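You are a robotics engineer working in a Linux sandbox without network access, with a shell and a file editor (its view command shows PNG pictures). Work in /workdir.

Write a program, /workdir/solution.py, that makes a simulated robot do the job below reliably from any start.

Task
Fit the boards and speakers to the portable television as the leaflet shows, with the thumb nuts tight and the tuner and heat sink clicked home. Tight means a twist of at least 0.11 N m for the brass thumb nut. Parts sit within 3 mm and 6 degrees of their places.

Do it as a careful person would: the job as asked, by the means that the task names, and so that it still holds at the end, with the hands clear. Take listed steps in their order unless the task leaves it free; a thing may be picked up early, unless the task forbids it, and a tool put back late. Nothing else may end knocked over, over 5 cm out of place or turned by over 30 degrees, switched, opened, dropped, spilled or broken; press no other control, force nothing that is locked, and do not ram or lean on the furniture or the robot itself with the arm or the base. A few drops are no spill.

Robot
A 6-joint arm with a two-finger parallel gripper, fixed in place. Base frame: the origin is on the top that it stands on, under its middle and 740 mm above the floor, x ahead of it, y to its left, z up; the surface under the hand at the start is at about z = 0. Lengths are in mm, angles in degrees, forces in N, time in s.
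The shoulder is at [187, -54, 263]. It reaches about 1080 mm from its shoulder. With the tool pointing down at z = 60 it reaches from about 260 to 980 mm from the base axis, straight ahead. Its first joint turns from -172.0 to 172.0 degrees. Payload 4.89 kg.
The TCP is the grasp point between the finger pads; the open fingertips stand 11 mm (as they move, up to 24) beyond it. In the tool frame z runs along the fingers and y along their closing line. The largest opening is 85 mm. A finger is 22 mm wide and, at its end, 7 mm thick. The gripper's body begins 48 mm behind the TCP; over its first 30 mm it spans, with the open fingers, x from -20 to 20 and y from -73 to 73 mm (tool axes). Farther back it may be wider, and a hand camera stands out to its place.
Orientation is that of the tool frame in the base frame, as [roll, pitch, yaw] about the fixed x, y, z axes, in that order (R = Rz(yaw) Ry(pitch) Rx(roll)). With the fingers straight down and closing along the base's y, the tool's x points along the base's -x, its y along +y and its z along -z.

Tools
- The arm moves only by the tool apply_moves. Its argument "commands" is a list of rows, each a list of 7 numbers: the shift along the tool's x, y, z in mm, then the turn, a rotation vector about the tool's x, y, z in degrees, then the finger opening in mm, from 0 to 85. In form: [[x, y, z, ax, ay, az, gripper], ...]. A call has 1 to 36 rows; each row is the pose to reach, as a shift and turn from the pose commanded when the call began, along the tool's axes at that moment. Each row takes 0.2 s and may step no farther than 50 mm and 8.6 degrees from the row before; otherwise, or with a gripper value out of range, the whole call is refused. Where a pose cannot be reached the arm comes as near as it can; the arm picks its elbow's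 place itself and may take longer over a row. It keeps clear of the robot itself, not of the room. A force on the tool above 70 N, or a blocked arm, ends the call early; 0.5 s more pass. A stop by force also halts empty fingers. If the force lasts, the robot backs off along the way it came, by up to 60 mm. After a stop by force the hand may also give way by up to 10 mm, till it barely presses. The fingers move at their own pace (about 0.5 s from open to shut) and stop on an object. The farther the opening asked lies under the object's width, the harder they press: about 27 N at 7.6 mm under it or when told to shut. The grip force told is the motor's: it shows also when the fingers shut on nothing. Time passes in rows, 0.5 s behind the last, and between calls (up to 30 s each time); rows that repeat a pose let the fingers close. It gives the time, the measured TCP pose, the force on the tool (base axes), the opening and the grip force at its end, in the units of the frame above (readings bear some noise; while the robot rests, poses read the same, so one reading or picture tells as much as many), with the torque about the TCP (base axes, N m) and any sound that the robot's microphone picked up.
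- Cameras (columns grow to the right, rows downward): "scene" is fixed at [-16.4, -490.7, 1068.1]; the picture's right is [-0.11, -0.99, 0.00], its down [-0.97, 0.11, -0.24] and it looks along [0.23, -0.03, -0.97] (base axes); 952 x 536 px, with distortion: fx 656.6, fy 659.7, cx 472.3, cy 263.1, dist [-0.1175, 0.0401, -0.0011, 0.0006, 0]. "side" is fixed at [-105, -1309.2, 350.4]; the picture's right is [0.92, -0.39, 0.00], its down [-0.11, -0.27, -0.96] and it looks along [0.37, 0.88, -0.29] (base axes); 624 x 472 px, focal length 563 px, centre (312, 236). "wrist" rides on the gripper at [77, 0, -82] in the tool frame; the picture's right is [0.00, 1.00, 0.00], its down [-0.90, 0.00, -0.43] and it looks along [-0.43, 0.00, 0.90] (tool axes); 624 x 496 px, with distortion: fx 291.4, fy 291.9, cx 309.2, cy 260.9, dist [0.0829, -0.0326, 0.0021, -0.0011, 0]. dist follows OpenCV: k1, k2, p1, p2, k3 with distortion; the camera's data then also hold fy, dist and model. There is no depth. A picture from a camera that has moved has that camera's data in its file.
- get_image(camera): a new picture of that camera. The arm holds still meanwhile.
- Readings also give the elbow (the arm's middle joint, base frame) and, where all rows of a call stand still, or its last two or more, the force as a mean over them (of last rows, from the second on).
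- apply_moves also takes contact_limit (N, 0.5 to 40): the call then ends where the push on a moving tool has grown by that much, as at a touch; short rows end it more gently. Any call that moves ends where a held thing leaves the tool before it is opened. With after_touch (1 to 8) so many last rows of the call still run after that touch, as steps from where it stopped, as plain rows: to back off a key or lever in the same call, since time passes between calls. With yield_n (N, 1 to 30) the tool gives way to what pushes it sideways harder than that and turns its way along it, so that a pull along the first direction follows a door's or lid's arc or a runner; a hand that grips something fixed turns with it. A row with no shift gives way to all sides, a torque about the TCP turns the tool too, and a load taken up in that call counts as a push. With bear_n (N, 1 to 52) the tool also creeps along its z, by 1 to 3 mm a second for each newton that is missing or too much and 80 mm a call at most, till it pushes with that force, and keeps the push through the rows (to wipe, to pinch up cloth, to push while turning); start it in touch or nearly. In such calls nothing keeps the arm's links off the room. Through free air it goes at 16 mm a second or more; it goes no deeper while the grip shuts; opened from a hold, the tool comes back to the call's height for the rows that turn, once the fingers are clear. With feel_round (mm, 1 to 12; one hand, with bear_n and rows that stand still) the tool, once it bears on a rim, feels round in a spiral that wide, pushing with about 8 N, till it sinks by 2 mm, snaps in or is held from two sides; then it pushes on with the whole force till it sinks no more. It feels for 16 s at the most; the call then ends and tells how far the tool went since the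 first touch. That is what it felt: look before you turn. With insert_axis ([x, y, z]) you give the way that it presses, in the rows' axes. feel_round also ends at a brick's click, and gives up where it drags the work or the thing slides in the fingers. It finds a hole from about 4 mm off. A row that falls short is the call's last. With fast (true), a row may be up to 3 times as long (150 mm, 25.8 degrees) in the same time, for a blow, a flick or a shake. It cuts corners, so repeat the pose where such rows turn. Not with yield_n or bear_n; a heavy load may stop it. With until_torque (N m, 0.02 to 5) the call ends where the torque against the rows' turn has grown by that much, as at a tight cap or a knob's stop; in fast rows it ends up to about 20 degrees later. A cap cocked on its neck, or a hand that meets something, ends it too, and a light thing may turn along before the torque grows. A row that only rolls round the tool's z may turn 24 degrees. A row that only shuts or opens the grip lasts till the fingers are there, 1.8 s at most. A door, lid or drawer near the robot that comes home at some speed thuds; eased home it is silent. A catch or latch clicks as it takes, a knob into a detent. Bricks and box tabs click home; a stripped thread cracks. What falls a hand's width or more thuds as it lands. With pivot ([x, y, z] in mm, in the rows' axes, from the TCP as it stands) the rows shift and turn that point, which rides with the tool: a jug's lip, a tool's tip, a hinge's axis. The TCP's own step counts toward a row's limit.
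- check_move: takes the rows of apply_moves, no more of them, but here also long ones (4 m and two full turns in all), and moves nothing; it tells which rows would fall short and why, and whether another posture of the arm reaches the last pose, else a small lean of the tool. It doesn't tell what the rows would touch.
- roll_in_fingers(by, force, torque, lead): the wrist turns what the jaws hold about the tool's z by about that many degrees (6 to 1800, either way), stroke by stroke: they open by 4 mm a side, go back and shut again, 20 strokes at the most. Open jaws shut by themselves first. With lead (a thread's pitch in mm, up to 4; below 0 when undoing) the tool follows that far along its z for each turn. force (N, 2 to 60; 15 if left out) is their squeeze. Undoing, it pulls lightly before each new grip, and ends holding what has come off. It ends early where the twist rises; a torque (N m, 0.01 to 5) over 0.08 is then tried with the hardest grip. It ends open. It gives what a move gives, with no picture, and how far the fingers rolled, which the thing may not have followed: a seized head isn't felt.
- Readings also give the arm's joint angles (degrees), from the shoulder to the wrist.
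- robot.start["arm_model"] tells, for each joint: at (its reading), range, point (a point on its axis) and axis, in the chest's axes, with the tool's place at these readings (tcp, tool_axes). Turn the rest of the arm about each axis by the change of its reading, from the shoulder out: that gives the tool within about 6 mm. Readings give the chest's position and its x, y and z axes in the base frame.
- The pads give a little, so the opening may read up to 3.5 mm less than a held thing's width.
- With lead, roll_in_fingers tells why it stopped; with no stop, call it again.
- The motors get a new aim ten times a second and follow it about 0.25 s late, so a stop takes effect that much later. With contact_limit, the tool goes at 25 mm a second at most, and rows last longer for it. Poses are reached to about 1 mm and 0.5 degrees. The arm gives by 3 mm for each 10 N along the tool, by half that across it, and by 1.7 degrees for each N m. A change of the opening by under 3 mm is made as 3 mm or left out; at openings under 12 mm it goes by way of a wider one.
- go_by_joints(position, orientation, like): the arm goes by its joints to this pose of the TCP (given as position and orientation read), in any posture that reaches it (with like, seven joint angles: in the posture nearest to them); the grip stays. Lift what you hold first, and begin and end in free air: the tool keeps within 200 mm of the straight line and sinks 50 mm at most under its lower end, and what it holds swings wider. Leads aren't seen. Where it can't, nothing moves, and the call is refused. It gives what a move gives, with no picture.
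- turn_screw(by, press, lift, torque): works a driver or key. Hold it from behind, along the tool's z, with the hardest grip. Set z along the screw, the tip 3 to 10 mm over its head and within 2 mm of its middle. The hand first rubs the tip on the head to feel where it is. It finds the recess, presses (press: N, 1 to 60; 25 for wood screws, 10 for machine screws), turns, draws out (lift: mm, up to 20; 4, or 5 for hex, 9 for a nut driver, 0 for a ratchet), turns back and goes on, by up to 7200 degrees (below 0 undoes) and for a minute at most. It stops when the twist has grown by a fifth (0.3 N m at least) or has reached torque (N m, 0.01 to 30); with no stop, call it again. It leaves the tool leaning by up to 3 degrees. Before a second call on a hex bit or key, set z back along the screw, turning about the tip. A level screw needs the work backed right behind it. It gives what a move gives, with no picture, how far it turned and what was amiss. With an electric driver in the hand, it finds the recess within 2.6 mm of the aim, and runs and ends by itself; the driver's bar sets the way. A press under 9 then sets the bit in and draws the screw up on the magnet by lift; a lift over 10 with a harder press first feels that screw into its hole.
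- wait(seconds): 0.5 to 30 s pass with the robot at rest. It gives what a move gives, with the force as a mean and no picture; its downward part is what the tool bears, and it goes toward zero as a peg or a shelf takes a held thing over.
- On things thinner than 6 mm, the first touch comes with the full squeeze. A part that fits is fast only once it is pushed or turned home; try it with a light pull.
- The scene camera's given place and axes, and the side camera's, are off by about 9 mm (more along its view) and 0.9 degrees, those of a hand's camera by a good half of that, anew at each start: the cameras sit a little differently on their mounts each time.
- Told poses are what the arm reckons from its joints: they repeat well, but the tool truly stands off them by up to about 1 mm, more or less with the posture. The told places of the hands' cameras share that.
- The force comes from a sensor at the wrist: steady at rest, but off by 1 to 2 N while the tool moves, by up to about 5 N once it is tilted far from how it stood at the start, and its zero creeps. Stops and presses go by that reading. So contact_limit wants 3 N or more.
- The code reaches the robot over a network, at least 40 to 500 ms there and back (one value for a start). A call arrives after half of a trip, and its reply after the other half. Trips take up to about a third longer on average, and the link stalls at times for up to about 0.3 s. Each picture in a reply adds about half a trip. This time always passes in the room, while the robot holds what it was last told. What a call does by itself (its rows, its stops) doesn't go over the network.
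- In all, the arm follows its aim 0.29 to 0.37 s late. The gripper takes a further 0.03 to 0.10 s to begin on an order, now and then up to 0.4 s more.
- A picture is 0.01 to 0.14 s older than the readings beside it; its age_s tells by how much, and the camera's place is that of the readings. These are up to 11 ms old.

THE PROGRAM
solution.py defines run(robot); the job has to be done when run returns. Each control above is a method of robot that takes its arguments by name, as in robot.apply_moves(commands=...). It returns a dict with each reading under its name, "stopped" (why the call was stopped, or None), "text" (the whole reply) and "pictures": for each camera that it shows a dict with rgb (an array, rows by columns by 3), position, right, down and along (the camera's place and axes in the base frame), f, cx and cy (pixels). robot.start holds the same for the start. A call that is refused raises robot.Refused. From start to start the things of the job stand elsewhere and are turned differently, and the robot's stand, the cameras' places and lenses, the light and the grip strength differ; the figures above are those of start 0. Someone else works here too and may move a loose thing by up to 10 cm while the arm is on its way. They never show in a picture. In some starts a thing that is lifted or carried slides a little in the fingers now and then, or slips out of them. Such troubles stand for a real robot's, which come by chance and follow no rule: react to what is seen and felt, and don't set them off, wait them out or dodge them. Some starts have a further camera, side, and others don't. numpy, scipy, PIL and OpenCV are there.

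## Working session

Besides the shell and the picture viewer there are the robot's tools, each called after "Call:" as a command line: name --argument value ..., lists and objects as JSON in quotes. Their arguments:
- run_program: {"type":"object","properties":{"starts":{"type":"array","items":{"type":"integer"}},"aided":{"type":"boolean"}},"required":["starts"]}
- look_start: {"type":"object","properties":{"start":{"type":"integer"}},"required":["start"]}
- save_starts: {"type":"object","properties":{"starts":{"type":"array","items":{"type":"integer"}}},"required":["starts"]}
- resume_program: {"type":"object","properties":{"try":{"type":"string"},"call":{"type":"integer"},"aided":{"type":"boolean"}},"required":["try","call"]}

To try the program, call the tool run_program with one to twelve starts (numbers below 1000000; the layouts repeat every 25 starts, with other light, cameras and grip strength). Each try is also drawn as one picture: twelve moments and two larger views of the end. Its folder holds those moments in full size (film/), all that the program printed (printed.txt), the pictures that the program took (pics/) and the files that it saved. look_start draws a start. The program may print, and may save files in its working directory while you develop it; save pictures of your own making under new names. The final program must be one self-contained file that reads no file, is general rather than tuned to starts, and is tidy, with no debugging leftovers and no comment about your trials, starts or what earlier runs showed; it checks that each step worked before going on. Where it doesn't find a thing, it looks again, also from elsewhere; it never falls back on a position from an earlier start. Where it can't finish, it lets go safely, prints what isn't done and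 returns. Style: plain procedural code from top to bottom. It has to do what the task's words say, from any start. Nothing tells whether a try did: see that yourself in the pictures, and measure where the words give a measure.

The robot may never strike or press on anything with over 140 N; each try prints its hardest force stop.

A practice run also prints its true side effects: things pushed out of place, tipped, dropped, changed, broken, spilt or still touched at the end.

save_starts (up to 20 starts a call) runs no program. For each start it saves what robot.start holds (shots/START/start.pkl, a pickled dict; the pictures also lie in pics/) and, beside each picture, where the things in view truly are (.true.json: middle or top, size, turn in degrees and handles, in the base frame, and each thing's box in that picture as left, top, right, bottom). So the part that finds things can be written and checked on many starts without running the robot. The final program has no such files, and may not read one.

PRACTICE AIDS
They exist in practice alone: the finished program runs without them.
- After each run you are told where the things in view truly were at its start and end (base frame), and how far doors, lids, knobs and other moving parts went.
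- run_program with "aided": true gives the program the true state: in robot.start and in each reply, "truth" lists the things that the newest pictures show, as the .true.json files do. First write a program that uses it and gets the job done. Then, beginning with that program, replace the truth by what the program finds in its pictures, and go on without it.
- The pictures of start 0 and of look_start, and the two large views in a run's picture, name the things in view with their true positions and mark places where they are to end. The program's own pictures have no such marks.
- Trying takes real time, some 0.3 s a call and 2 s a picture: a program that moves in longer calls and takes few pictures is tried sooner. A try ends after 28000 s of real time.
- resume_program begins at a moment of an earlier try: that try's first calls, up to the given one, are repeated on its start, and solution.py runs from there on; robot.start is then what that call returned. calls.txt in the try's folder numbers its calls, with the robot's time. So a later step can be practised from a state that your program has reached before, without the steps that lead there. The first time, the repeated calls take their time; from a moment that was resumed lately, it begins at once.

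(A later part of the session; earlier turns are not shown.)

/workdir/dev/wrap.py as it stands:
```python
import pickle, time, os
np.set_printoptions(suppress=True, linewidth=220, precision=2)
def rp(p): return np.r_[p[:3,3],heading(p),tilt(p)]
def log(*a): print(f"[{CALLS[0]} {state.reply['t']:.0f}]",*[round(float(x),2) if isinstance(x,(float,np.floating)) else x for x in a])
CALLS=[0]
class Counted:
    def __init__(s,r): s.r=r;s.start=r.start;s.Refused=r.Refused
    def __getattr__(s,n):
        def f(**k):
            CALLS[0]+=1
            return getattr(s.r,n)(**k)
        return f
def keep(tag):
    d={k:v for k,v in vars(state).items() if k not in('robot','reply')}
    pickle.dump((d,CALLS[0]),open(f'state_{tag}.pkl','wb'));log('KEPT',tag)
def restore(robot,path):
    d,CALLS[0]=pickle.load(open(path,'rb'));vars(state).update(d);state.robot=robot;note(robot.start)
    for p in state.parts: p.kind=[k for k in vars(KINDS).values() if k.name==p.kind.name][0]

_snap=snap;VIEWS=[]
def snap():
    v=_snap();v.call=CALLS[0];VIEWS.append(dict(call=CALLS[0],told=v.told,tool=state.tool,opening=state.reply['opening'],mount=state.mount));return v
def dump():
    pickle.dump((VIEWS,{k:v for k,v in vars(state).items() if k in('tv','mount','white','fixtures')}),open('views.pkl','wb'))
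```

```bash
cd /workdir && ls -la . src dev runs && cat mk.sh && wc -l src/* dev/*.py
```

```text
.:
total 84
drwxr-xr-x  8 agent agent  4096 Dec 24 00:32 .
drwxr-xr-x 22 root  root   4096 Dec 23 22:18 ..
drwxr-xr-x  2 agent agent  4096 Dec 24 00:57 dev
-rwxr-xr-x  1 agent agent   155 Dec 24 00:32 mk.sh
drwxr-xr-x  2 agent agent  4096 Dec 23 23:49 pics
drwxr-xr-x 19 agent agent  4096 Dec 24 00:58 runs
drwxr-xr-x 27 agent agent  4096 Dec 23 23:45 shots
-rw-r--r--  1 agent agent 47164 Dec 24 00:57 solution.py
drwxr-xr-x  2 agent agent  4096 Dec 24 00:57 src
drwxr-xr-x  3 agent agent  4096 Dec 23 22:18 start0

dev:
total 124
drwxr-xr-x 2 agent agent 4096 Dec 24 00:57 .
drwxr-xr-x 8 agent agent 4096 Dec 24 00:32 ..
-rw-r--r-- 1 agent agent 2568 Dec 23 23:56 ba.py
-rw-r--r-- 1 agent agent  660 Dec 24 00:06 ba2.py
-rw-r--r-- 1 agent agent  374 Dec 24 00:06 cal0.pkl
-rw-r--r-- 1 agent agent 2732 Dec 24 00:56 dv.py
-rw-r--r-- 1 agent agent  722 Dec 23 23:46 e1.py
-rw-r--r-- 1 agent agent 2020 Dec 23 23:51 e2.py
-rw-r--r-- 1 agent agent 1346 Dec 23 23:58 e3.py
-rw-r--r-- 1 agent agent 1011 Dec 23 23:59 e4.py
-rw-r--r-- 1 agent agent 1877 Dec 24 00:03 e5.py
-rw-r--r-- 1 agent agent 1481 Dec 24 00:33 fake.py
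-rw-r--r-- 1 agent agent  816 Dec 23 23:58 kin0.py
-rw-r--r-- 1 agent agent  959 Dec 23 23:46 lib0.py
-rw-r--r-- 1 agent agent 1186 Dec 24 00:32 m1.py
-rw-r--r-- 1 agent agent 1036 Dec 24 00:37 m2.py
-rw-r--r-- 1 agent agent 1828 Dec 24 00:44 m3.py
-rw-r--r-- 1 agent agent  678 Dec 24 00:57 m4.py
-rw-r--r-- 1 agent agent 1686 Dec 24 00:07 meas.py
-rw-r--r-- 1 agent agent 1696 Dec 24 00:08 overlay.py
-rw-r--r-- 1 agent agent 1735 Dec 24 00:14 t1.py
-rw-r--r-- 1 agent agent  706 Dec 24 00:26 t2.py
-rw-r--r-- 1 agent agent  948 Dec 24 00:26 t3.py
-rw-r--r-- 1 agent agent 1352 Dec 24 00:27 t4.py
-rw-r--r-- 1 agent agent  980 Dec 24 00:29 t5.py
-rw-r--r-- 1 agent agent  585 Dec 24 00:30 t6.py
-rw-r--r-- 1 agent agent  352 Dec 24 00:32 t7.py
-rw-r--r-- 1 agent agent  577 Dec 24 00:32 t8.py
-rw-r--r-- 1 agent agent  577 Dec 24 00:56 t9.py
-rw-r--r-- 1 agent agent  830 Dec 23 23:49 vis0.py
-rw-r--r-- 1 agent agent 1194 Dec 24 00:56 wrap.py

runs:
total 76
drwxr-xr-x 19 agent agent 4096 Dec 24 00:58 .
drwxr-xr-x  8 agent agent 4096 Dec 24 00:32 ..
drwxr-xr-x  3 agent agent 4096 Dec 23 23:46 003_start21
drwxr-xr-x  4 agent agent 4096 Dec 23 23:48 004_start0
drwxr-xr-x  4 agent agent 4096 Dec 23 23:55 005_start0
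drwxr-xr-x  4 agent agent 4096 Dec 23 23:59 006_start0
drwxr-xr-x  4 agent agent 4096 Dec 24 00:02 007_start0
drwxr-xr-x  4 agent agent 4096 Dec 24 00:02 007_start1
drwxr-xr-x  4 agent agent 4096 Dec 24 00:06 008_start0
drwxr-xr-x  4 agent agent 4096 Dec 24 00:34 009_start0
drwxr-xr-x  4 agent agent 4096 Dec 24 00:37 010_start0
drwxr-xr-x  4 agent agent 4096 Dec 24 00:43 011_start0
drwxr-xr-x  4 agent agent 4096 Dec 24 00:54 012_start0
drwxr-xr-x  4 agent agent 4096 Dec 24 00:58 013_start104
drwxr-xr-x  4 agent agent 4096 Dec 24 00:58 013_start111
drwxr-xr-x  4 agent agent 4096 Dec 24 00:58 013_start112
drwxr-xr-x  4 agent agent 4096 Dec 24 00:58 013_start114
drwxr-xr-x  4 agent agent 4096 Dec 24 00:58 013_start119
drwxr-xr-x  4 agent agent 4096 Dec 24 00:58 013_start121

src:
total 68
drwxr-xr-x 2 agent agent  4096 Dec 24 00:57 .
drwxr-xr-x 8 agent agent  4096 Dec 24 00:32 ..
-rw-r--r-- 1 agent agent  1376 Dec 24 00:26 a_base.py
-rw-r--r-- 1 agent agent  5811 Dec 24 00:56 b_models.py
-rw-r--r-- 1 agent agent 11288 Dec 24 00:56 c_fit.py
-rw-r--r-- 1 agent agent  6107 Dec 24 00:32 d_arm.py
-rw-r--r-- 1 agent agent  9661 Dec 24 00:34 e_move.py
-rw-r--r-- 1 agent agent  4207 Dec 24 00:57 f_find.py
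-rw-r--r-- 1 agent agent  6842 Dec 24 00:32 g_handle.py
#!/bin/bash
cd /workdir; cat src/[a-x]_*.py dev/wrap.py dev/$1.py > solution.py; python3 -m pyflakes solution.py 2>/dev/null; python3 -c "import solution"
   59 src/a_base.py
  100 src/b_models.py
  211 src/c_fit.py
  119 src/d_arm.py
  224 src/e_move.py
   77 src/f_find.py
  132 src/g_handle.py
   53 dev/ba.py
   14 dev/ba2.py
   43 dev/dv.py
   21 dev/e1.py
   39 dev/e2.py
   25 dev/e3.py
   20 dev/e4.py
   41 dev/e5.py
   18 dev/fake.py
   16 dev/kin0.py
   20 dev/lib0.py
   18 dev/m1.py
   17 dev/m2.py
   28 dev/m3.py
   11 dev/m4.py
   31 dev/meas.py
   27 dev/overlay.py
   28 dev/t1.py
   13 dev/t2.py
   14 dev/t3.py
   16 dev/t4.py
   12 dev/t5.py
    7 dev/t6.py
    7 dev/t7.py
    7 dev/t8.py
    8 dev/t9.py
   14 dev/vis0.py
   24 dev/wrap.py
 1514 total
```

```bash
cd /workdir && cat src/a_base.py src/b_models.py
```

```text
"""Fit the boards and speakers to the portable television.

Every thing is found by fitting the edges of a small solid model to the hand camera's pictures.
The same models keep the arm clear of the bench. Poses are 4 x 4 matrices; units are mm, degrees and N.
"""
from itertools import product
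from types import SimpleNamespace as Bag

import cv2
import numpy as np
from numpy.linalg import inv, norm
from scipy.spatial.transform import Rotation

UP = np.array([0.0, 0.0, 1.0])
state = Bag()


# ---------------------------------------------------------------- poses

def shift(x=0.0, y=0.0, z=0.0):
    pose = np.eye(4)
    pose[:3, 3] = x, y, z
    return pose


def turn(x=0.0, y=0.0, z=0.0):
    pose = np.eye(4)
    pose[:3, :3] = cv2.Rodrigues(np.radians([float(x), float(y), float(z)]))[0]
    return pose


def to_pose(row):
    return shift(*row[:3]) @ turn(*row[3:6])


def to_row(pose):
    return np.r_[pose[:3, 3], Rotation.from_matrix(pose[:3, :3]).as_rotvec(degrees=True)]


def carry(pose, points):
    return np.asarray(points, float) @ pose[:3, :3].T + pose[:3, 3]


def heading(pose):
    return np.degrees(np.arctan2(pose[1, 0], pose[0, 0]))


def tilt(pose):
    return np.degrees(np.arccos(np.clip(pose[2, 2], -1, 1)))


def apart(a, b):
    return norm(a[:2, 3] - b[:2, 3])


def blend(a, b, share):
    return a @ to_pose(share * to_row(inv(a) @ b))


# ---------------------------------------------------------------- models

def oblong(length, width, x=0.0, y=0.0):
    return np.array([[-1, -1], [1, -1], [1, 1], [-1, 1]]) * [length / 2, width / 2] + [x, y]


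def oval(length, width, x=0.0, y=0.0):
    angles = np.radians(np.arange(0, 360, 15))
    return np.c_[np.cos(angles), np.sin(angles)] * [length / 2, width / 2] + [x, y]


def disc(diameter, x=0.0, y=0.0):
    return oval(diameter, diameter, x, y)


def solid(outline, low, high, top=1.0, sides=0.4, crease=True):
    """An upright prism. top and sides weigh its edges in a fit; without crease only its silhouette counts."""
    return Bag(outline=outline, low=low, high=high, top=top, sides=sides, crease=crease, sign=0)


def block(outline, low, high):
    """A prism that only hides things and stands in the way."""
    return solid(outline, low, high, 0, 0)


def mark(outline, height, sign=0, weight=1.0):
    """A flat outline that is brighter (1) or darker (-1) inside, or either (0)."""
    return Bag(outline=outline, low=height, high=height, top=weight, sides=0, crease=True, sign=sign)


def make_model(pieces, spacing=3.0):
    """Edge samples, half-spaces and boxes (middle, half sizes, corner radius) of solids and marks."""
    samples, hulls, boxes = [], [], []

    def add_edge(a, b, face, other, crease, sign, weight):
        count = max(1, round(norm(b - a) / spacing))
        for share in (np.arange(count) + 0.5) / count if weight else ():
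            samples.append(np.r_[a + share * (b - a), (b - a) / norm(b - a), face, other, crease, sign, weight])

    for piece in pieces:
        corners = np.c_[piece.outline, np.zeros(len(piece.outline))]
        along = np.roll(corners, -1, 0) - corners
        outward = np.cross(along, UP) / norm(along, axis=1)[:, None]
        low, high, flat = piece.low * UP, piece.high * UP, piece.low == piece.high
        for k, (a, b) in enumerate(zip(corners, corners + along)):
            add_edge(a + high, b + high, UP, UP if flat else outward[k], piece.crease, piece.sign, piece.top)
            add_edge(a + low, b + low, -UP, outward[k], False, 0, piece.sides / 2)
            add_edge(a + low, a + high, outward[k - 1], outward[k], False, 0, piece.sides)
        if not flat:
            hulls.append((np.r_[outward, [UP, -UP]], np.r_[(outward * corners).sum(1), piece.high, -piece.low]))
            half = (np.ptp(corners, axis=0) + high - low) / 2
            boxes.append(np.r_[corners.mean(0) + (low + high) / 2, half, half[0] * (len(corners) > 4)])
    table = np.array(samples).reshape(-1, 15)
    return Bag(points=table[:, :3], along=table[:, 3:6], face=table[:, 6:9], other=table[:, 9:12],
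               crease=table[:, 12] > 0, sign=table[:, 13], weight=table[:, 14], hulls=hulls, boxes=np.array(boxes))


def ring_model(diameter, height):
    return make_model([solid(disc(diameter), 0, height), mark(disc(5.6), height - 0.3, -1, 0.5)])


def board_model(pieces):
    holes = [mark(disc(size, x), THICK, sign, 0.6) for x in (-88, 88) for size, sign in ((12.3, 0), (5.6, -1))]
    return make_model([solid(oblong(200, 56), 0, THICK, 1, 0)] + holes + pieces, 4)


# The television's frame lies on the table under its middle: x along it, y toward the leaflet.
PLATE, STUD_TOP, PEG_TOP, THICK = 34.0, 58.0, 54.0, 1.6
STUDS = [(-138, 70), (38, 70), (-38, -2), (138, -2)]
PEGS = [(-140, -78), (-40, -78), (40, -78), (140, -78)]

TV = make_model(
    [block(oblong(370, 258), 0, 12), block(oblong(348, 232), 12, 31), solid(oblong(340, 224), 32, PLATE, 0.2, 0.4, False),
     mark(oblong(60, 28, -125, -4), PLATE, 1, 0.5)]
    + [block(oblong(16, 62, x), 12, 36) for x in (-178, 178)]
    + [mark(disc(6, x, y), PLATE + 0.2, -1, 0.7) for x in (-160, 0, 160) for y in (-102, 102)]
    + [mark(oblong(3, 28, 74.8 + 8 * k, 88), PLATE + 0.1, -1, 0.3) for k in range(11)]
    + [solid(disc(5, *at), PLATE, STUD_TOP - 1, 0, 0.7) for at in STUDS]
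    + [solid(disc(5, *at), PLATE, PEG_TOP - 3, 0, 0.7) for at in PEGS])
BENCH = make_model([
    block(oblong(172, 132, -302.5, -36), 0, 4), block(oblong(172, 8, -302.5, -94), 4, 16), block(oblong(172, 8, -302.5, 22), 4, 16),
    block(oblong(420, 160, 575, 252), 0, 8), block(oblong(290, 90, 592, 97), 0, 90), block(oblong(400, 280, 935, 190), 0, 360),
    block(oblong(400, 180, 670, -65), 0, 12), block(oblong(4000, 200, 0, 475), 0, 2000), block(oblong(900, 900, -1030, 0), 0, 150)])
CARD = make_model([block(oblong(420, 303, 0, 151.5), -20, -0.5), mark(oblong(420, 303, 0, 151.5), 0, 1)], 10)
CARD_FOOT = make_model([block(oblong(424, 165, 0, 90), 0, 5)])
STAND = make_model([block(disc(250), 0, 60), block(oblong(290, 354, 16, -54), 58, 102), block(disc(54, -78, -178), 100, 1100)])
TABLE = make_model([block(oblong(5000, 5000), -100, 0)])

SPACER, BUSH, NUT = ring_model(13, 12), ring_model(15, 10), ring_model(19.7, 14)
BROWN = board_model([solid(oblong(30, 22), THICK, 24.2), solid(disc(16, -41, 8), THICK, 21.6),
                     solid(oblong(18, 8, -42, -18), THICK, 13.6), solid(oblong(20, 7, 40, -20), THICK, 9.4)])
GREEN = board_model([solid(oblong(17.5, 13, 0, 21.7), THICK, 14.3), solid(oblong(16, 6, 60, -20), THICK, 6.4),
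                     mark(oblong(40.8, 28.8, -30, -8), 6.1, 1), mark(oblong(35, 35, 31, -6), 6.1, 1),
                     mark(oblong(18, 18, 31, -6), 3, -1, 0.5)])
TUNER = make_model([solid(oblong(35.7, 23.7), 0, 16), mark(oblong(26, 12), 16.3, 1, 0.5), block(oblong(8, 10, -8, -17), 4, 12)])
SINK = make_model([solid(oblong(30, 30), 0, 18)] + [mark(oblong(0.1, 24, x), 18, 0, 0.15) for x in np.linspace(-10.2, 10.2, 6)], 2)
SPEAKER = make_model([solid(oblong(74, 34), 0, 23, 0.5), solid(oblong(118, 18), 10, 12.4, 1, 0), mark(oval(61.8, 27.8), 24.4, 0, 0.7)]
                     + [mark(disc(6.8, x), 12.4, 0, 0.5) for x in (-50, 50)])
```

```bash
cd /workdir && cat src/c_fit.py
```

```text
# ---------------------------------------------------------------- pictures and edge fitting

def edge_directions(log):
    """The doubled angle of the edge at each pixel, as a vector that is about 1 long on a clear edge."""
    dx, dy = cv2.Sobel(log, -1, 1, 0, scale=1 / 8), cv2.Sobel(log, -1, 0, 1, scale=1 / 8)
    ones = np.ones((1, 3), np.float32)
    xx, yy, xy = (cv2.transform(square, ones) for square in (dx * dx, dy * dy, dx * dy))
    return np.dstack([xx - yy, 2 * xy]) / (xx + yy + 0.06 ** 2)[..., None]


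def make_view(picture, eye, screens=()):
    """A picture with its lens, the camera's pose and the things that ride in front of the camera."""
    rgb = cv2.GaussianBlur(picture["rgb"].astype(np.float32), (0, 0), 0.6)
    log = np.log(rgb + 10)
    return Bag(rgb=rgb, log=log, grain=edge_directions(log), eye=eye, screens=list(screens),
               focus=np.array([picture["f"], picture.get("fy", picture["f"])]),
               centre=np.array([picture["cx"], picture["cy"]]), lens=picture.get("dist", np.zeros(5)))


def project(view, points):
    q = (points - view.eye[:3, 3]) @ view.eye[:3, :3]
    depth = np.maximum(q[..., 2], 1e-3)
    x, y = q[..., 0] / depth, q[..., 1] / depth
    k1, k2, p1, p2 = view.lens[:4]
    r = np.minimum(x * x + y * y, 2.2)
    s = 1 + r * (k1 + r * k2) + 2 * (p1 * y + p2 * x)
    return np.stack([x * s + p2 * r, y * s + p1 * r], -1) * view.focus + view.centre


def sample(image, pixels):
    return cv2.remap(image, np.clip(pixels, -9, 9999).astype(np.float32), None, cv2.INTER_LINEAR)


def hidden(points, eye, model, pose):
    """Which points the model's solids hide from the eye."""
    local = inv(pose)
    points = carry(local, points)
    rays = carry(local, eye) - points
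    result = np.zeros(len(points), bool)
    for normals, offsets in model.hulls:
        rate = rays @ normals.T + 1e-9
        reach = (offsets - 0.1 - points @ normals.T) / rate
        result |= np.where(rate < 0, reach, 0).max(1) < np.where(rate > 0, reach, 1).min(1)
    return result


def shown(view, points, others=()):
    """Which points lie in the picture with neither the hand nor the other things in front of them."""
    pixels = project(view, points)
    keep = np.all((pixels > 3) & (pixels < np.subtract(view.rgb.shape[1::-1], 4)), 1)
    for model, pose in [*view.screens, *others]:
        keep[keep] = ~hidden(points[keep], view.eye[:3, 3], model, pose)
    return keep


def edges_seen(model, pose, view, others=()):
    """The model's edge samples that the view shows: their numbers, pixels and inward normals."""
    sight = carry(inv(pose), view.eye[:3, 3]) - model.points
    face, other = (sight * model.face).sum(1) > 0, (sight * model.other).sum(1) > 0
    seen = np.flatnonzero((face != other) | (face & model.crease))
    points = carry(pose, model.points[seen])
    pixels = project(view, points)
    along = project(view, carry(pose, model.points[seen] + 0.1 * model.along[seen])) - pixels
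    keep = shown(view, points, [(model, pose), *others])
    normals = along[:, ::-1] * [1, -1] / (norm(along, axis=1)[:, None] + 1e-9)
    return seen[keep], pixels[keep], normals[keep]


def find_edges(view, pixels, normals, signs, reach):
    """How far along each normal the best edge lies in the picture, and how clear it is (0 to 1)."""
    steps = np.arange(-reach - 1, reach + 1.1, 0.5)
    profile = sample(view.rgb, pixels[:, None] + normals[:, None] * steps[:, None])
    slope = (profile[:, 2:] - profile[:, :-2]) / (profile.mean((1, 2), keepdims=True) + 10)
    strength = norm(slope, axis=2) * (signs[:, None] * slope.sum(2) >= 0)
    before, here, after = strength[:, :-2], strength[:, 1:-1], strength[:, 2:]
    clear = here ** 2 / (here ** 2 + 0.06 ** 2) * (here > before) * (here >= after)
    best = (clear * here ** 0.3 * np.exp(-0.7 * (steps[2:-2] / reach) ** 2)).argmax(1)
    before, here, after, clear = (a[np.arange(len(best)), best] for a in (before, here, after, clear))
    return steps[2:-2][best] + 0.25 * np.clip((after - before) / (2 * here - before - after + 1e-6), -1, 1), clear


def adjust(model, views, arrange, slack, reaches, others=()):
    """Edge fit over free numbers. arrange(numbers) gives the model's pose and each view's camera pose.

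    slack is how far each number is likely to lie from zero. Returns the numbers and the share of edges that agree.
    """
    slack = np.array(slack, float)
    numbers, support = np.zeros(len(slack)), 0.0

    def arranged(values):
        pose, eyes = arrange(values)
        return pose, [Bag(**{**vars(view), "eye": eye}) for view, eye in zip(views, eyes)]

    for reach in reaches:
        pose, current = arranged(numbers)
        nudged = [arranged(numbers + 0.01 * unit) for unit in np.eye(len(slack))]
        rows = []
        for k, view in enumerate(current):
            seen, pixels, normals = edges_seen(model, pose, view, others)
            if len(seen):
                offsets, clear = find_edges(view, pixels, normals, model.sign[seen], reach)
                rates = [((project(v[k], carry(p, model.points[seen])) - pixels) * normals).sum(1) / 0.01 for p, v in nudged]
                rows.append(np.c_[offsets, clear, model.weight[seen], np.transpose(rates) * slack])
        if sum(map(len, rows)) < 8:
            return numbers, 0.0
        table = np.concatenate(rows)
        (offsets, clear, weights), rates = table[:, :3].T, table[:, 3:]
        step = np.zeros(len(slack))
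        for width in np.geomspace(reach, reach / 4, 4):
            trust = weights * clear / (1 + ((offsets - rates @ step) / width) ** 2) ** 2
            step = np.linalg.solve((rates.T * trust) @ rates + np.eye(len(slack)),
                                   (rates.T * trust) @ offsets - numbers / np.maximum(slack, 1e-9))
        numbers = numbers + step * slack
        support = np.average(clear * np.exp(-(offsets - rates @ step) ** 4), weights=weights)
    return numbers, support


def fit(model, pose, views, slack, reaches=(4, 3, 2, 1.5), others=(), frame=None):
    """Refine a pose; slack holds its likely error along and about its own axes, or those of the frame."""
    frame = pose if frame is None else frame
    eyes, within = [view.eye for view in views], inv(frame) @ pose
    numbers, support = adjust(model, views, lambda n: (frame @ to_pose(n) @ within, eyes), slack, reaches, others)
    return frame @ to_pose(numbers) @ within, support


def scan(model, poses, view, span, step):
    """Slide each pose over a level grid. Returns (score, pose) for each, the best match of edge directions first."""
    line = np.arange(-span, span + step / 2, step)
    grid = np.array([(x, y, 0) for x in line for y in line])
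    grain = cv2.GaussianBlur(view.grain, (0, 0), max(0.6 * step * view.focus[0] / norm(poses[0][:3, 3] - view.eye[:3, 3]), 0.3))
    results = []
    for pose in poses:
        seen, _, normals = edges_seen(model, pose, view)
        scores = np.zeros(len(grid))
        if len(seen):
            wanted = np.c_[normals[:, 0] ** 2 - normals[:, 1] ** 2, 2 * normals.prod(1)] * model.weight[seen, None]
            found = sample(grain, project(view, carry(pose, model.points[seen]) + grid[:, None]))
            scores = (found * wanted).sum((1, 2)) / (model.weight[seen].sum() + 0.15 * model.weight.sum())
        results.append((scores.max(), shift(*grid[scores.argmax()]) @ pose))
    return sorted(results, key=lambda result: -result[0])


# ---------------------------------------------------------------- spotting things by outline and colour

def likeness(colours, ranges):
    """How well colours (redness, blueness, brightness) lie within ranges, from 0 to 1."""
    low, high = np.transpose(ranges).astype(np.float32)
    return np.clip(np.minimum(colours - low, high - colours).min(-1) / 0.12 + 0.5, 0, 1)


def make_map(view, height, span, pitch, others):
    """The picture laid flat on a level plane round the place that the camera looks at, with colours and edge directions."""
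    ahead = view.eye[:3, :3] @ [0, -0.2, 1]
    middle = view.eye[:3, 3] + ahead * (height - view.eye[2, 3]) / min(ahead[2], -0.6)
    ticks = np.arange(-span, span, pitch, dtype=np.float32)
    points = np.dstack([*np.meshgrid(ticks + middle[0], ticks + middle[1]), np.full((len(ticks),) * 2, height)])
    log = sample(view.log, project(view, points))
    coarse = points[2::4, 2::4]
    visible = shown(view, coarse.reshape(-1, 3), others).reshape(coarse.shape[:2])
    level = log.mean(2)
    usual = np.median(level[2::4, 2::4][visible]) if visible.any() else 0
    colours = np.dstack([log[..., 0] - log[..., 1] - state.white[0], log[..., 2] - log[..., 1] - state.white[1], level - usual])
    return Bag(view=view, points=points, pitch=pitch, colours=colours.astype(np.float32), grain=edge_directions(log),
               visible=cv2.resize(visible.astype(np.float32), level.shape))


def make_look(outlines, height, pitch, yaws, colour, patches=None):
    """How a thing's top looks: its outlines, and its colour within the first of them or within the patches."""
    return Bag(outlines=outlines, height=height, pitch=pitch, yaws=yaws, colour=colour, patches=patches or outlines[:1])


def spot(look, flat, most):
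    """The likeliest poses of a thing on a map: where its top's outline and its colour both match."""
    shrink = max(1, round(look.pitch / flat.pitch))
    pitch = shrink * flat.pitch
    colour, grain, points = (cv2.resize(image, None, fx=1 / shrink, fy=1 / shrink, interpolation=cv2.INTER_AREA) for image in
                             (likeness(flat.colours, look.colour) * flat.visible, flat.grain, flat.points))
    grain = cv2.split(cv2.GaussianBlur(grain, (0, 0), 0.7))
    model = make_model([mark(outline, 0) for outline in look.outlines], pitch)
    size = int(norm(model.points, axis=1).max() / pitch) + 3
    best, best_yaw = np.zeros_like(colour), np.zeros_like(colour)
    for yaw in look.yaws:
        spin = turn(z=yaw)
        face, edges = np.zeros((2 * size + 1,) * 2, np.float32), np.zeros((2, 2 * size + 1, 2 * size + 1), np.float32)
        for outline in look.patches:
            cv2.fillPoly(face, [np.round(16 * (outline @ spin[:2, :2].T / pitch + size)).astype(np.int32)], 1.0, shift=4)
        x, y = np.round(carry(spin, model.points)[:, :2] / pitch + size).astype(int).T
        a, b = carry(spin, model.along)[:, :2].T
        for kernel, wanted in zip(edges, (b * b - a * a, -2 * a * b)):
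            np.add.at(kernel, (y, x), wanted / len(wanted))
        score = sum(map(correlate, grain, edges)) * np.maximum(correlate(colour, face / face.sum()), 0)
        best_yaw[score > best] = yaw
        best = np.maximum(best, score)
    found = []
    while len(found) < most and best.max() > 0.08:
        y, x = np.unravel_index(best.argmax(), best.shape)
        found.append(Bag(score=best[y, x], point=points[y, x], yaw=best_yaw[y, x]))
        cv2.circle(best, (int(x), int(y)), int(0.7 * size), 0, -1)
    return found


def correlate(image, kernel):
    return cv2.filter2D(image, -1, kernel, borderType=cv2.BORDER_CONSTANT)


def along_sight(view, point, height):
    """Where the line of sight through a point meets another height."""
    eye = view.eye[:3, 3]
    return eye + (point - eye) * (height - eye[2]) / (point[2] - eye[2])
```

```bash
cd /workdir && cat src/d_arm.py src/e_move.py
```

```text
# ---------------------------------------------------------------- the arm and what it must keep clear of

SHOULDER = np.array([60.0, 0.0, 263.0])
UPPER, FORE, OFFSET, LINK, HAND = 425.0, 392.0, 133.5, 100.0, 242.0
LIMITS = np.array([[-167, -92, 9, -64, -150, -172], [167, 109, 156, 270, 150, 172]])
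DOWN = np.diag([-1.0, 1.0, -1.0, 1.0])


def cross(a, b):
    return np.array([a[1] * b[2] - a[2] * b[1], a[2] * b[0] - a[0] * b[2], a[0] * b[1] - a[1] * b[0]])


def joints_for(tool, side):
    """Joint angles for a tool pose with the wrist bent to this side (1 or -1), or None."""
    z = tool[:3, 2]
    wrist = tool[:3, 3] - HAND * z - SHOULDER
    if norm(wrist[:2]) < OFFSET + 20:
        return None
    pan = np.arctan2(wrist[1], wrist[0]) - np.arcsin(OFFSET / norm(wrist[:2]))
    ahead, left = np.array([np.cos(pan), np.sin(pan), 0]), np.array([-np.sin(pan), np.cos(pan), 0])
    if abs(z @ left) > 0.85:
        return None
    pitch = np.arctan2(-side * z @ ahead, -side * z[2])
    link = np.sin(pitch) * UP - np.cos(pitch) * ahead
    u, v = (wrist + LINK * link) @ ahead, (wrist + LINK * link)[2]
    bend = (u * u + v * v - UPPER ** 2 - FORE ** 2) / (2 * UPPER * FORE)
    if abs(bend) > 1:
        return None
    elbow = np.arccos(bend)
    lift = np.arctan2(u, v) - np.arctan2(FORE * np.sin(elbow), UPPER + FORE * bend)
    roll = np.arctan2(cross(link, tool[:3, 0]) @ z, link @ tool[:3, 0])
    joints = np.degrees([pan, lift, elbow, lift + elbow - pitch, side * np.arccos(z @ left), roll])
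    joints[[0, 3]] = (joints[[0, 3]] + [180, 76]) % 360 - [180, 76]
    return joints if np.all((LIMITS[0] < joints) & (joints < LIMITS[1])) else None


def rod(a, b, radius, count):
    share = np.linspace(0, 1, count)[:, None]
    return np.c_[a + share * (b - a), np.full(count, radius)]


def arm_shape(joints):
    """The tool's pose and balls (x, y, z, radius) along the upper arm, the forearm and the wrist."""
    pan, lift, elbow, wrist_pitch, bend, roll = np.radians(joints)
    ahead, left = np.array([np.cos(pan), np.sin(pan), 0]), np.array([-np.sin(pan), np.cos(pan), 0])
    knee = SHOULDER + UPPER * (np.sin(lift) * ahead + np.cos(lift) * UP)
    end = knee + FORE * (np.sin(lift + elbow) * ahead + np.cos(lift + elbow) * UP)
    pitch = lift + elbow - wrist_pitch
    link = np.sin(pitch) * UP - np.cos(pitch) * ahead
    wrist = end + OFFSET * left - LINK * link
    z = np.cos(bend) * left - np.sin(bend) * (np.sin(pitch) * ahead + np.cos(pitch) * UP)
    x = np.cos(roll) * link + np.sin(roll) * cross(z, link)
    tool = np.eye(4)
    tool[:3] = np.c_[x, cross(z, x), z, wrist + HAND * z]
    upper = np.r_[rod(SHOULDER - 150 * UP, SHOULDER + 20 * UP, 60, 6), rod(SHOULDER + 38 * left, SHOULDER + 158 * left, 60, 4),
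                  rod(SHOULDER + 138 * left, knee + 138 * left, 50, 12)]
    fore = rod(knee + 7 * left, end + 7 * left, 40, 12)
    joint = np.r_[rod(end - 13 * left, end + 127 * left, 40, 4), rod(wrist + 110 * link, wrist, 40, 4),
                  rod(wrist - 20 * z, wrist + 60 * z, 40, 3)]
    return tool, upper, fore, joint


def finger_length(opening):
    """How far the fingertips stand beyond the TCP."""
    return np.sqrt(57.1 ** 2 - (opening / 2 - 4.9) ** 2) - 32.3


def hand_shape(opening):
    """Balls that fill the fingers, the gripper's body and the camera, in the tool's frame."""
    tip, y = finger_length(opening), opening / 2
    finger = [(x, y + out, tip - 1.75, 1.75) for x in np.linspace(-9.25, 9.25, 5) for out in (1.75, 5.25)]
    finger += [(x, y + r, tip - back, r) for back, r in ((7, 3.5), (14, 3.5), (23, 6), (34, 7)) for x in (r - 11, 0, 11 - r)]
    finger += [(x, *rest) for x in (-7, 7) for rest in ((y + 11, tip - 50, 12), (y + 20, tip - 52, 12), (y / 2 + 12, -62, 12))]
    finger += [(0, y / 2 + 40, -62, 13), (0, 57, -80, 15)]
    body = [(0, 0, -105, 42), (0, 0, -145, 40), (82, 0, -100, 26), (55, 0, -122, 22), (-48, 0, -105, 22)]
    return np.r_[finger, np.multiply(finger, [1, -1, 1, 1]), body]


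def hand_model(opening):
    """The parts of the hand that hide things from its camera."""
    tip, y = finger_length(opening), opening / 2
    fingers = [block(oblong(length, far - near, 0, side * (near + far) / 2), -100, end) for side in (-1, 1)
               for length, near, far, end in ((23, y, y + 9, tip + 0.5), (23, y, y + 14, tip - 18), (40, y, y + 36, tip - 36),
                                              (40, 8, y + 9, tip - 52))]
    return make_model(fingers + [block(oblong(80, 90), -160, -62)])


def place_balls(pose, balls):
    return np.c_[carry(pose, balls[:, :3]), balls[:, 3]]


def pack_boxes(things):
    """The boxes of (model, pose) pairs as arrays in the base frame."""
    return Bag(middle=np.concatenate([carry(pose, model.boxes[:, :3]) for model, pose in things]),
               axes=np.array([pose[:3, :3] for model, pose in things for _ in model.boxes]),
               size=np.concatenate([model.boxes[:, 3:] for model, _ in things]))


def gap_to_boxes(balls, boxes, steep=1.0):
    """The least gap between balls and boxes; a gap above a box counts steep times."""
    local = np.abs((balls[None, :, :3] - boxes.middle[:, None]) @ boxes.axes)
    half, corner = boxes.size[:, None, :3], boxes.size[:, None, 3]
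    beside = norm(np.maximum(local[..., :2] - half[..., :2] + corner[..., None], 0), axis=2) - corner - balls[:, 3]
    above = steep * (local[..., 2] - half[..., 2] - balls[:, 3])
    return (np.hypot(np.maximum(beside, 0), np.maximum(above, 0)) + np.minimum(np.maximum(beside, above), 0)).min()


def gap_between(a, b):
    return (norm(a[:, None, :3] - b[:, :3], axis=2) - a[:, None, 3] - b[:, 3]).min()


def clearance(joints, hand, boxes, steep=1.0):
    """The gap between arm and room, or below zero where the arm comes too near itself."""
    tool, upper, fore, wrist = arm_shape(joints)
    hand = place_balls(tool, hand)
    own = min(gap_between(hand, np.r_[upper, fore]), gap_between(wrist, upper)) - 28
    return own if own < 0 else min(gap_to_boxes(hand, boxes, steep), gap_to_boxes(np.r_[fore - [0, 0, 0, 10], wrist + [0, 0, 0, 12]], boxes))


# ---------------------------------------------------------------- moving

CRUISE = 80.0


def note(reply):
    """Keep a reply's readings."""
    state.reply = reply
    state.tool = shift(*reply["position"])
    state.tool[:3, :3] = Rotation.from_euler("xyz", reply["orientation"], degrees=True).as_matrix()
    state.joints = np.delete(reply["joint angles"], 2)
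    state.side = 1 if state.joints[4] > 0 else -1


def rows_for(poses):
    origin = inv(state.aim)
    return [[*map(float, to_row(origin @ pose)), float(state.grip)] for pose in poses]


def stride(a, b, step=46.0):
    """How many rows the way from a to b needs."""
    row = to_row(inv(a) @ b)
    return max(norm(row[:3]) / step, norm(row[3:]) / 8)


def line(a, b, step=46.0):
    count = max(1, int(np.ceil(stride(a, b, step))))
    return [blend(a, b, k / count) for k in range(1, count + 1)]


def follow(poses, **options):
    """Move through the poses, a row each. Returns whether the last was reached."""
    poses = list(poses)
    while poses:
        count = 1
        while count < min(len(poses), 36) and norm(to_row(inv(state.aim) @ poses[count])[3:]) < 170:
            count += 1
        note(state.robot.apply_moves(commands=rows_for(poses[:count]), **options))
        end, poses = poses[count - 1], poses[count:]
        if state.reply["stopped"] or stride(end, state.tool, 8) > 1:
            state.aim = state.tool
            return False
        loaded = options or norm(state.reply["contact_force"]) > 4
        state.aim = end if loaded else blend(end, state.tool, 0.4)
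    return True


def go_straight(goal, step=46.0):
    return follow(line(state.aim, goal, step) + [goal])


def set_fingers(opening):
    state.grip = opening
    note(state.robot.apply_moves(commands=rows_for([state.aim])))
    return state.reply["opening"]


def obstacles(without=None):
    return pack_boxes(state.fixtures + [(part.kind.model, part.pose) for part in state.parts if part is not without])


def load_shape(model, grip):
    """Small balls round a held thing's foot and top, in the tool's frame."""
    points = [box[:3] + (box[3:6] - 1) * corner for box in model.boxes
              for corner in product(np.linspace(-1, 1, 2 + int(box[3] / 12)), (-1, 1), (-1, 1))]
    return place_balls(inv(grip), np.c_[points, np.ones(len(points))])


def path_gap(poses, side, hand, boxes):
    """The least clearance along a path, or -1 where the arm cannot follow it."""
    least, last = np.inf, None
    for pose in poses:
        joints = joints_for(pose, side)
        if joints is None or last is not None and np.abs(joints - last).max() > 40:
            return -1.0
        least, last = min(least, clearance(joints, hand, boxes, 3)), joints
        if least < 0:
            break
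    return least


def ways_up(pose, side, hand, boxes):
    """Paths from a pose to cruising height and above, sliding out from under an overhang where needed."""
    balls = place_balls(pose, hand)
    rise = max(CRUISE - (balls[:, 2] - balls[:, 3]).min(), 0)
    slides = [(0, 0)] + [(far * np.cos(a), far * np.sin(a)) for far in (50, 90) for a in np.radians(range(0, 360, 45))]
    for slide in slides:
        corners = [pose, shift(0, 0, 20) @ pose, shift(*slide, 20) @ pose] if any(slide) else [pose]
        corners.append(shift(*slide, max(rise, 20 * any(slide))) @ pose)
        checked = [p for a, b in zip(corners, corners[1:]) for p in line(a, b, 12)]
        if path_gap(checked[1:], side, hand, boxes) > (6 if any(slide) else 1):
            break
    else:
        return []
    ways = [corners]
    for extra in (50, 110, 180, 260):
        top = shift(0, 0, extra) @ corners[-1]
        if path_gap(line(ways[-1][-1], top), side, hand, boxes) < 8:
            break
        ways.append(corners[:-1] + [top])
    return ways


def swing(stops, hand, boxes, margin):
    """Tool poses along straight lines in joint space, or None where these come too low or too near something."""
    poses = []
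    for a, b in zip(stops, stops[1:]):
        count = int(max(stride(arm_shape(a)[0], arm_shape(b)[0]), np.abs(b - a).max() / 10)) + 1
        while True:
            steps = np.linspace(a, b, count + 1)
            tools = [arm_shape(joints)[0] for joints in steps]
            longest = max(map(stride, tools, tools[1:]))
            if longest <= 1:
                break
            count = int(count * longest) + 1
        for joints, tool in zip(steps[1:], tools[1:]):
            balls = place_balls(tool, hand)
            if (balls[:, 2] - balls[:, 3]).min() < CRUISE - 5 or clearance(joints, hand, boxes) < margin:
                return None
        poses += tools[1:]
    return poses


def find_route(start, goal, side, hand, boxes):
    """Rows from start to goal: up, across and down, if need be by way of a raised, drawn-in posture."""
    ups, downs = ways_up(start, side, hand, boxes), ways_up(goal, side, hand, boxes)
    pairs = sorted(product(range(len(ups)), range(len(downs))), key=sum)
    for drawn_in in [None, (-5, 115, 110), (-15, 105, 90)] if side > 0 else [None, (14, 116, -50), (20, 100, -60)]:
        for up, down in ((ups[i], downs[k]) for i, k in pairs):
            a, b = joints_for(up[-1], side), joints_for(down[-1], side)
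            if a is None or b is None:
                continue
            middle = [np.array([end[0], *drawn_in, 90 * side, end[5]]) for end in (a, b)] if drawn_in else []
            margin = np.clip(0.8 * min(clearance(end, hand, boxes) for end in (a, b)), 2, 20)
            across = swing([a, *middle, b], hand, boxes, margin)
            if across:
                legs = [[p for a, b in zip(way, way[1:]) if stride(a, b) > 0.01 for p in line(a, b) + [b]] for way in (up, down[::-1])]
                return legs[0] + across + across[-1:] + legs[1]
    return None


def in_reach(poses):
    """The robot's own verdict on a path."""
    picked = poses[::-1][::len(poses) // 36 + 1][::-1]
    return "fall short" not in state.robot.check_move(commands=rows_for(picked))["text"]


def change_side(hand, boxes):
    """Flip the wrist to its other posture, over the most open place."""
    spots = [turn(z=pan) @ shift(400, 0, 240) @ DOWN for pan in range(-130, 131, 10)]
    spots = [shift(*SHOULDER[:2]) @ spot for spot in spots]
    room = [min(gap_to_boxes(np.array([[*spot[:2, 3], 480, 290]]), boxes), 60) - 0.1 * apart(spot, state.tool) for spot in spots]
    for k in np.argsort(room)[::-1][:4]:
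        here = spots[k] @ turn(z=np.clip(state.joints[5], -120, 120) - joints_for(spots[k], state.side)[5])
        route = find_route(state.aim, here, state.side, hand, boxes)
        if route and in_reach(route) and follow(route):
            there = here @ turn(z=180)
            angles = Rotation.from_matrix(there[:3, :3]).as_euler("xyz", degrees=True)
            like = np.insert(joints_for(there, -state.side), 2, 0)
            try:
                note(state.robot.go_by_joints(position=there[:3, 3].tolist(), orientation=angles.tolist(), like=like.tolist()))
            except state.robot.Refused:
                continue
            state.aim = state.tool
            return


def travel(goal, side, opening=None):
    """Bring the tool to a pose by a clear way. Returns whether it got there."""
    hand = np.r_[hand_shape(state.reply["opening"]), hand_shape(state.grip if opening is None else opening)]
    if state.held:
        hand = np.r_[hand, load_shape(state.held.kind.model, state.held.grip)]
    boxes = obstacles(state.held)
    if side != state.side:
        change_side(hand, boxes)
    route = side == state.side and find_route(state.aim, goal, side, hand, boxes)
    if not route or not in_reach(route):
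        return False
    state.grip = state.grip if opening is None else opening
    return follow(route)


def effort(joints, origin):
    """About how many seconds lie between two postures."""
    return np.abs(joints - origin).max() / 40 + 15 * (joints[4] * origin[4] < 0)


def snap():
    """A picture from the hand's camera, placed by the tool's reading and the camera's mount."""
    picture = state.robot.get_image(camera="wrist")["pictures"]["wrist"]
    told = camera_pose(picture)
    told[:3, 3] = carry(state.tool, state.lens_place)
    view = make_view(picture, told @ state.mount, [(hand_model(state.reply["opening"]), state.tool)])
    view.told = told
    return view


def camera_pose(picture):
    pose = shift(*picture["position"])
    pose[:3, :3] = Rotation.from_matrix(np.transpose([picture["right"], picture["down"], picture["along"]])).as_matrix()
    return pose


def look_at(point, distance, near=None):
    """A picture of a point from about straight above it, or from as steep a side as the arm allows."""
    near = state.joints if near is None else near
    aim = np.append(state.lens_place + distance * np.array([-0.16, 0, 0.99]), 1)
    hand, boxes = hand_shape(state.grip), obstacles()
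    sight = pack_boxes(state.fixtures[1:])
    first = heading(arm_shape(near)[0] @ DOWN)
    options = []
    for lean, yaw, side in product((0, 15, -15, 30, -30, 45), range(0, 360, 30), (1, -1)):
        axes = turn(z=first + yaw) @ turn(y=-lean) @ DOWN
        tool = shift(*(point - (axes @ aim)[:3])) @ axes
        joints = joints_for(tool, side)
        if joints is not None:
            options.append((effort(joints, near) + abs(lean) / 5, len(options), tool, joints, side))
    for _, _, tool, joints, side in sorted(options):
        ray = rod(carry(tool, state.lens_place), point + 45 * UP, 8, 12)
        if clearance(joints, hand, boxes) > 20 and gap_to_boxes(ray, sight) > 0 and travel(tool, side):
            return snap()
    return None
```

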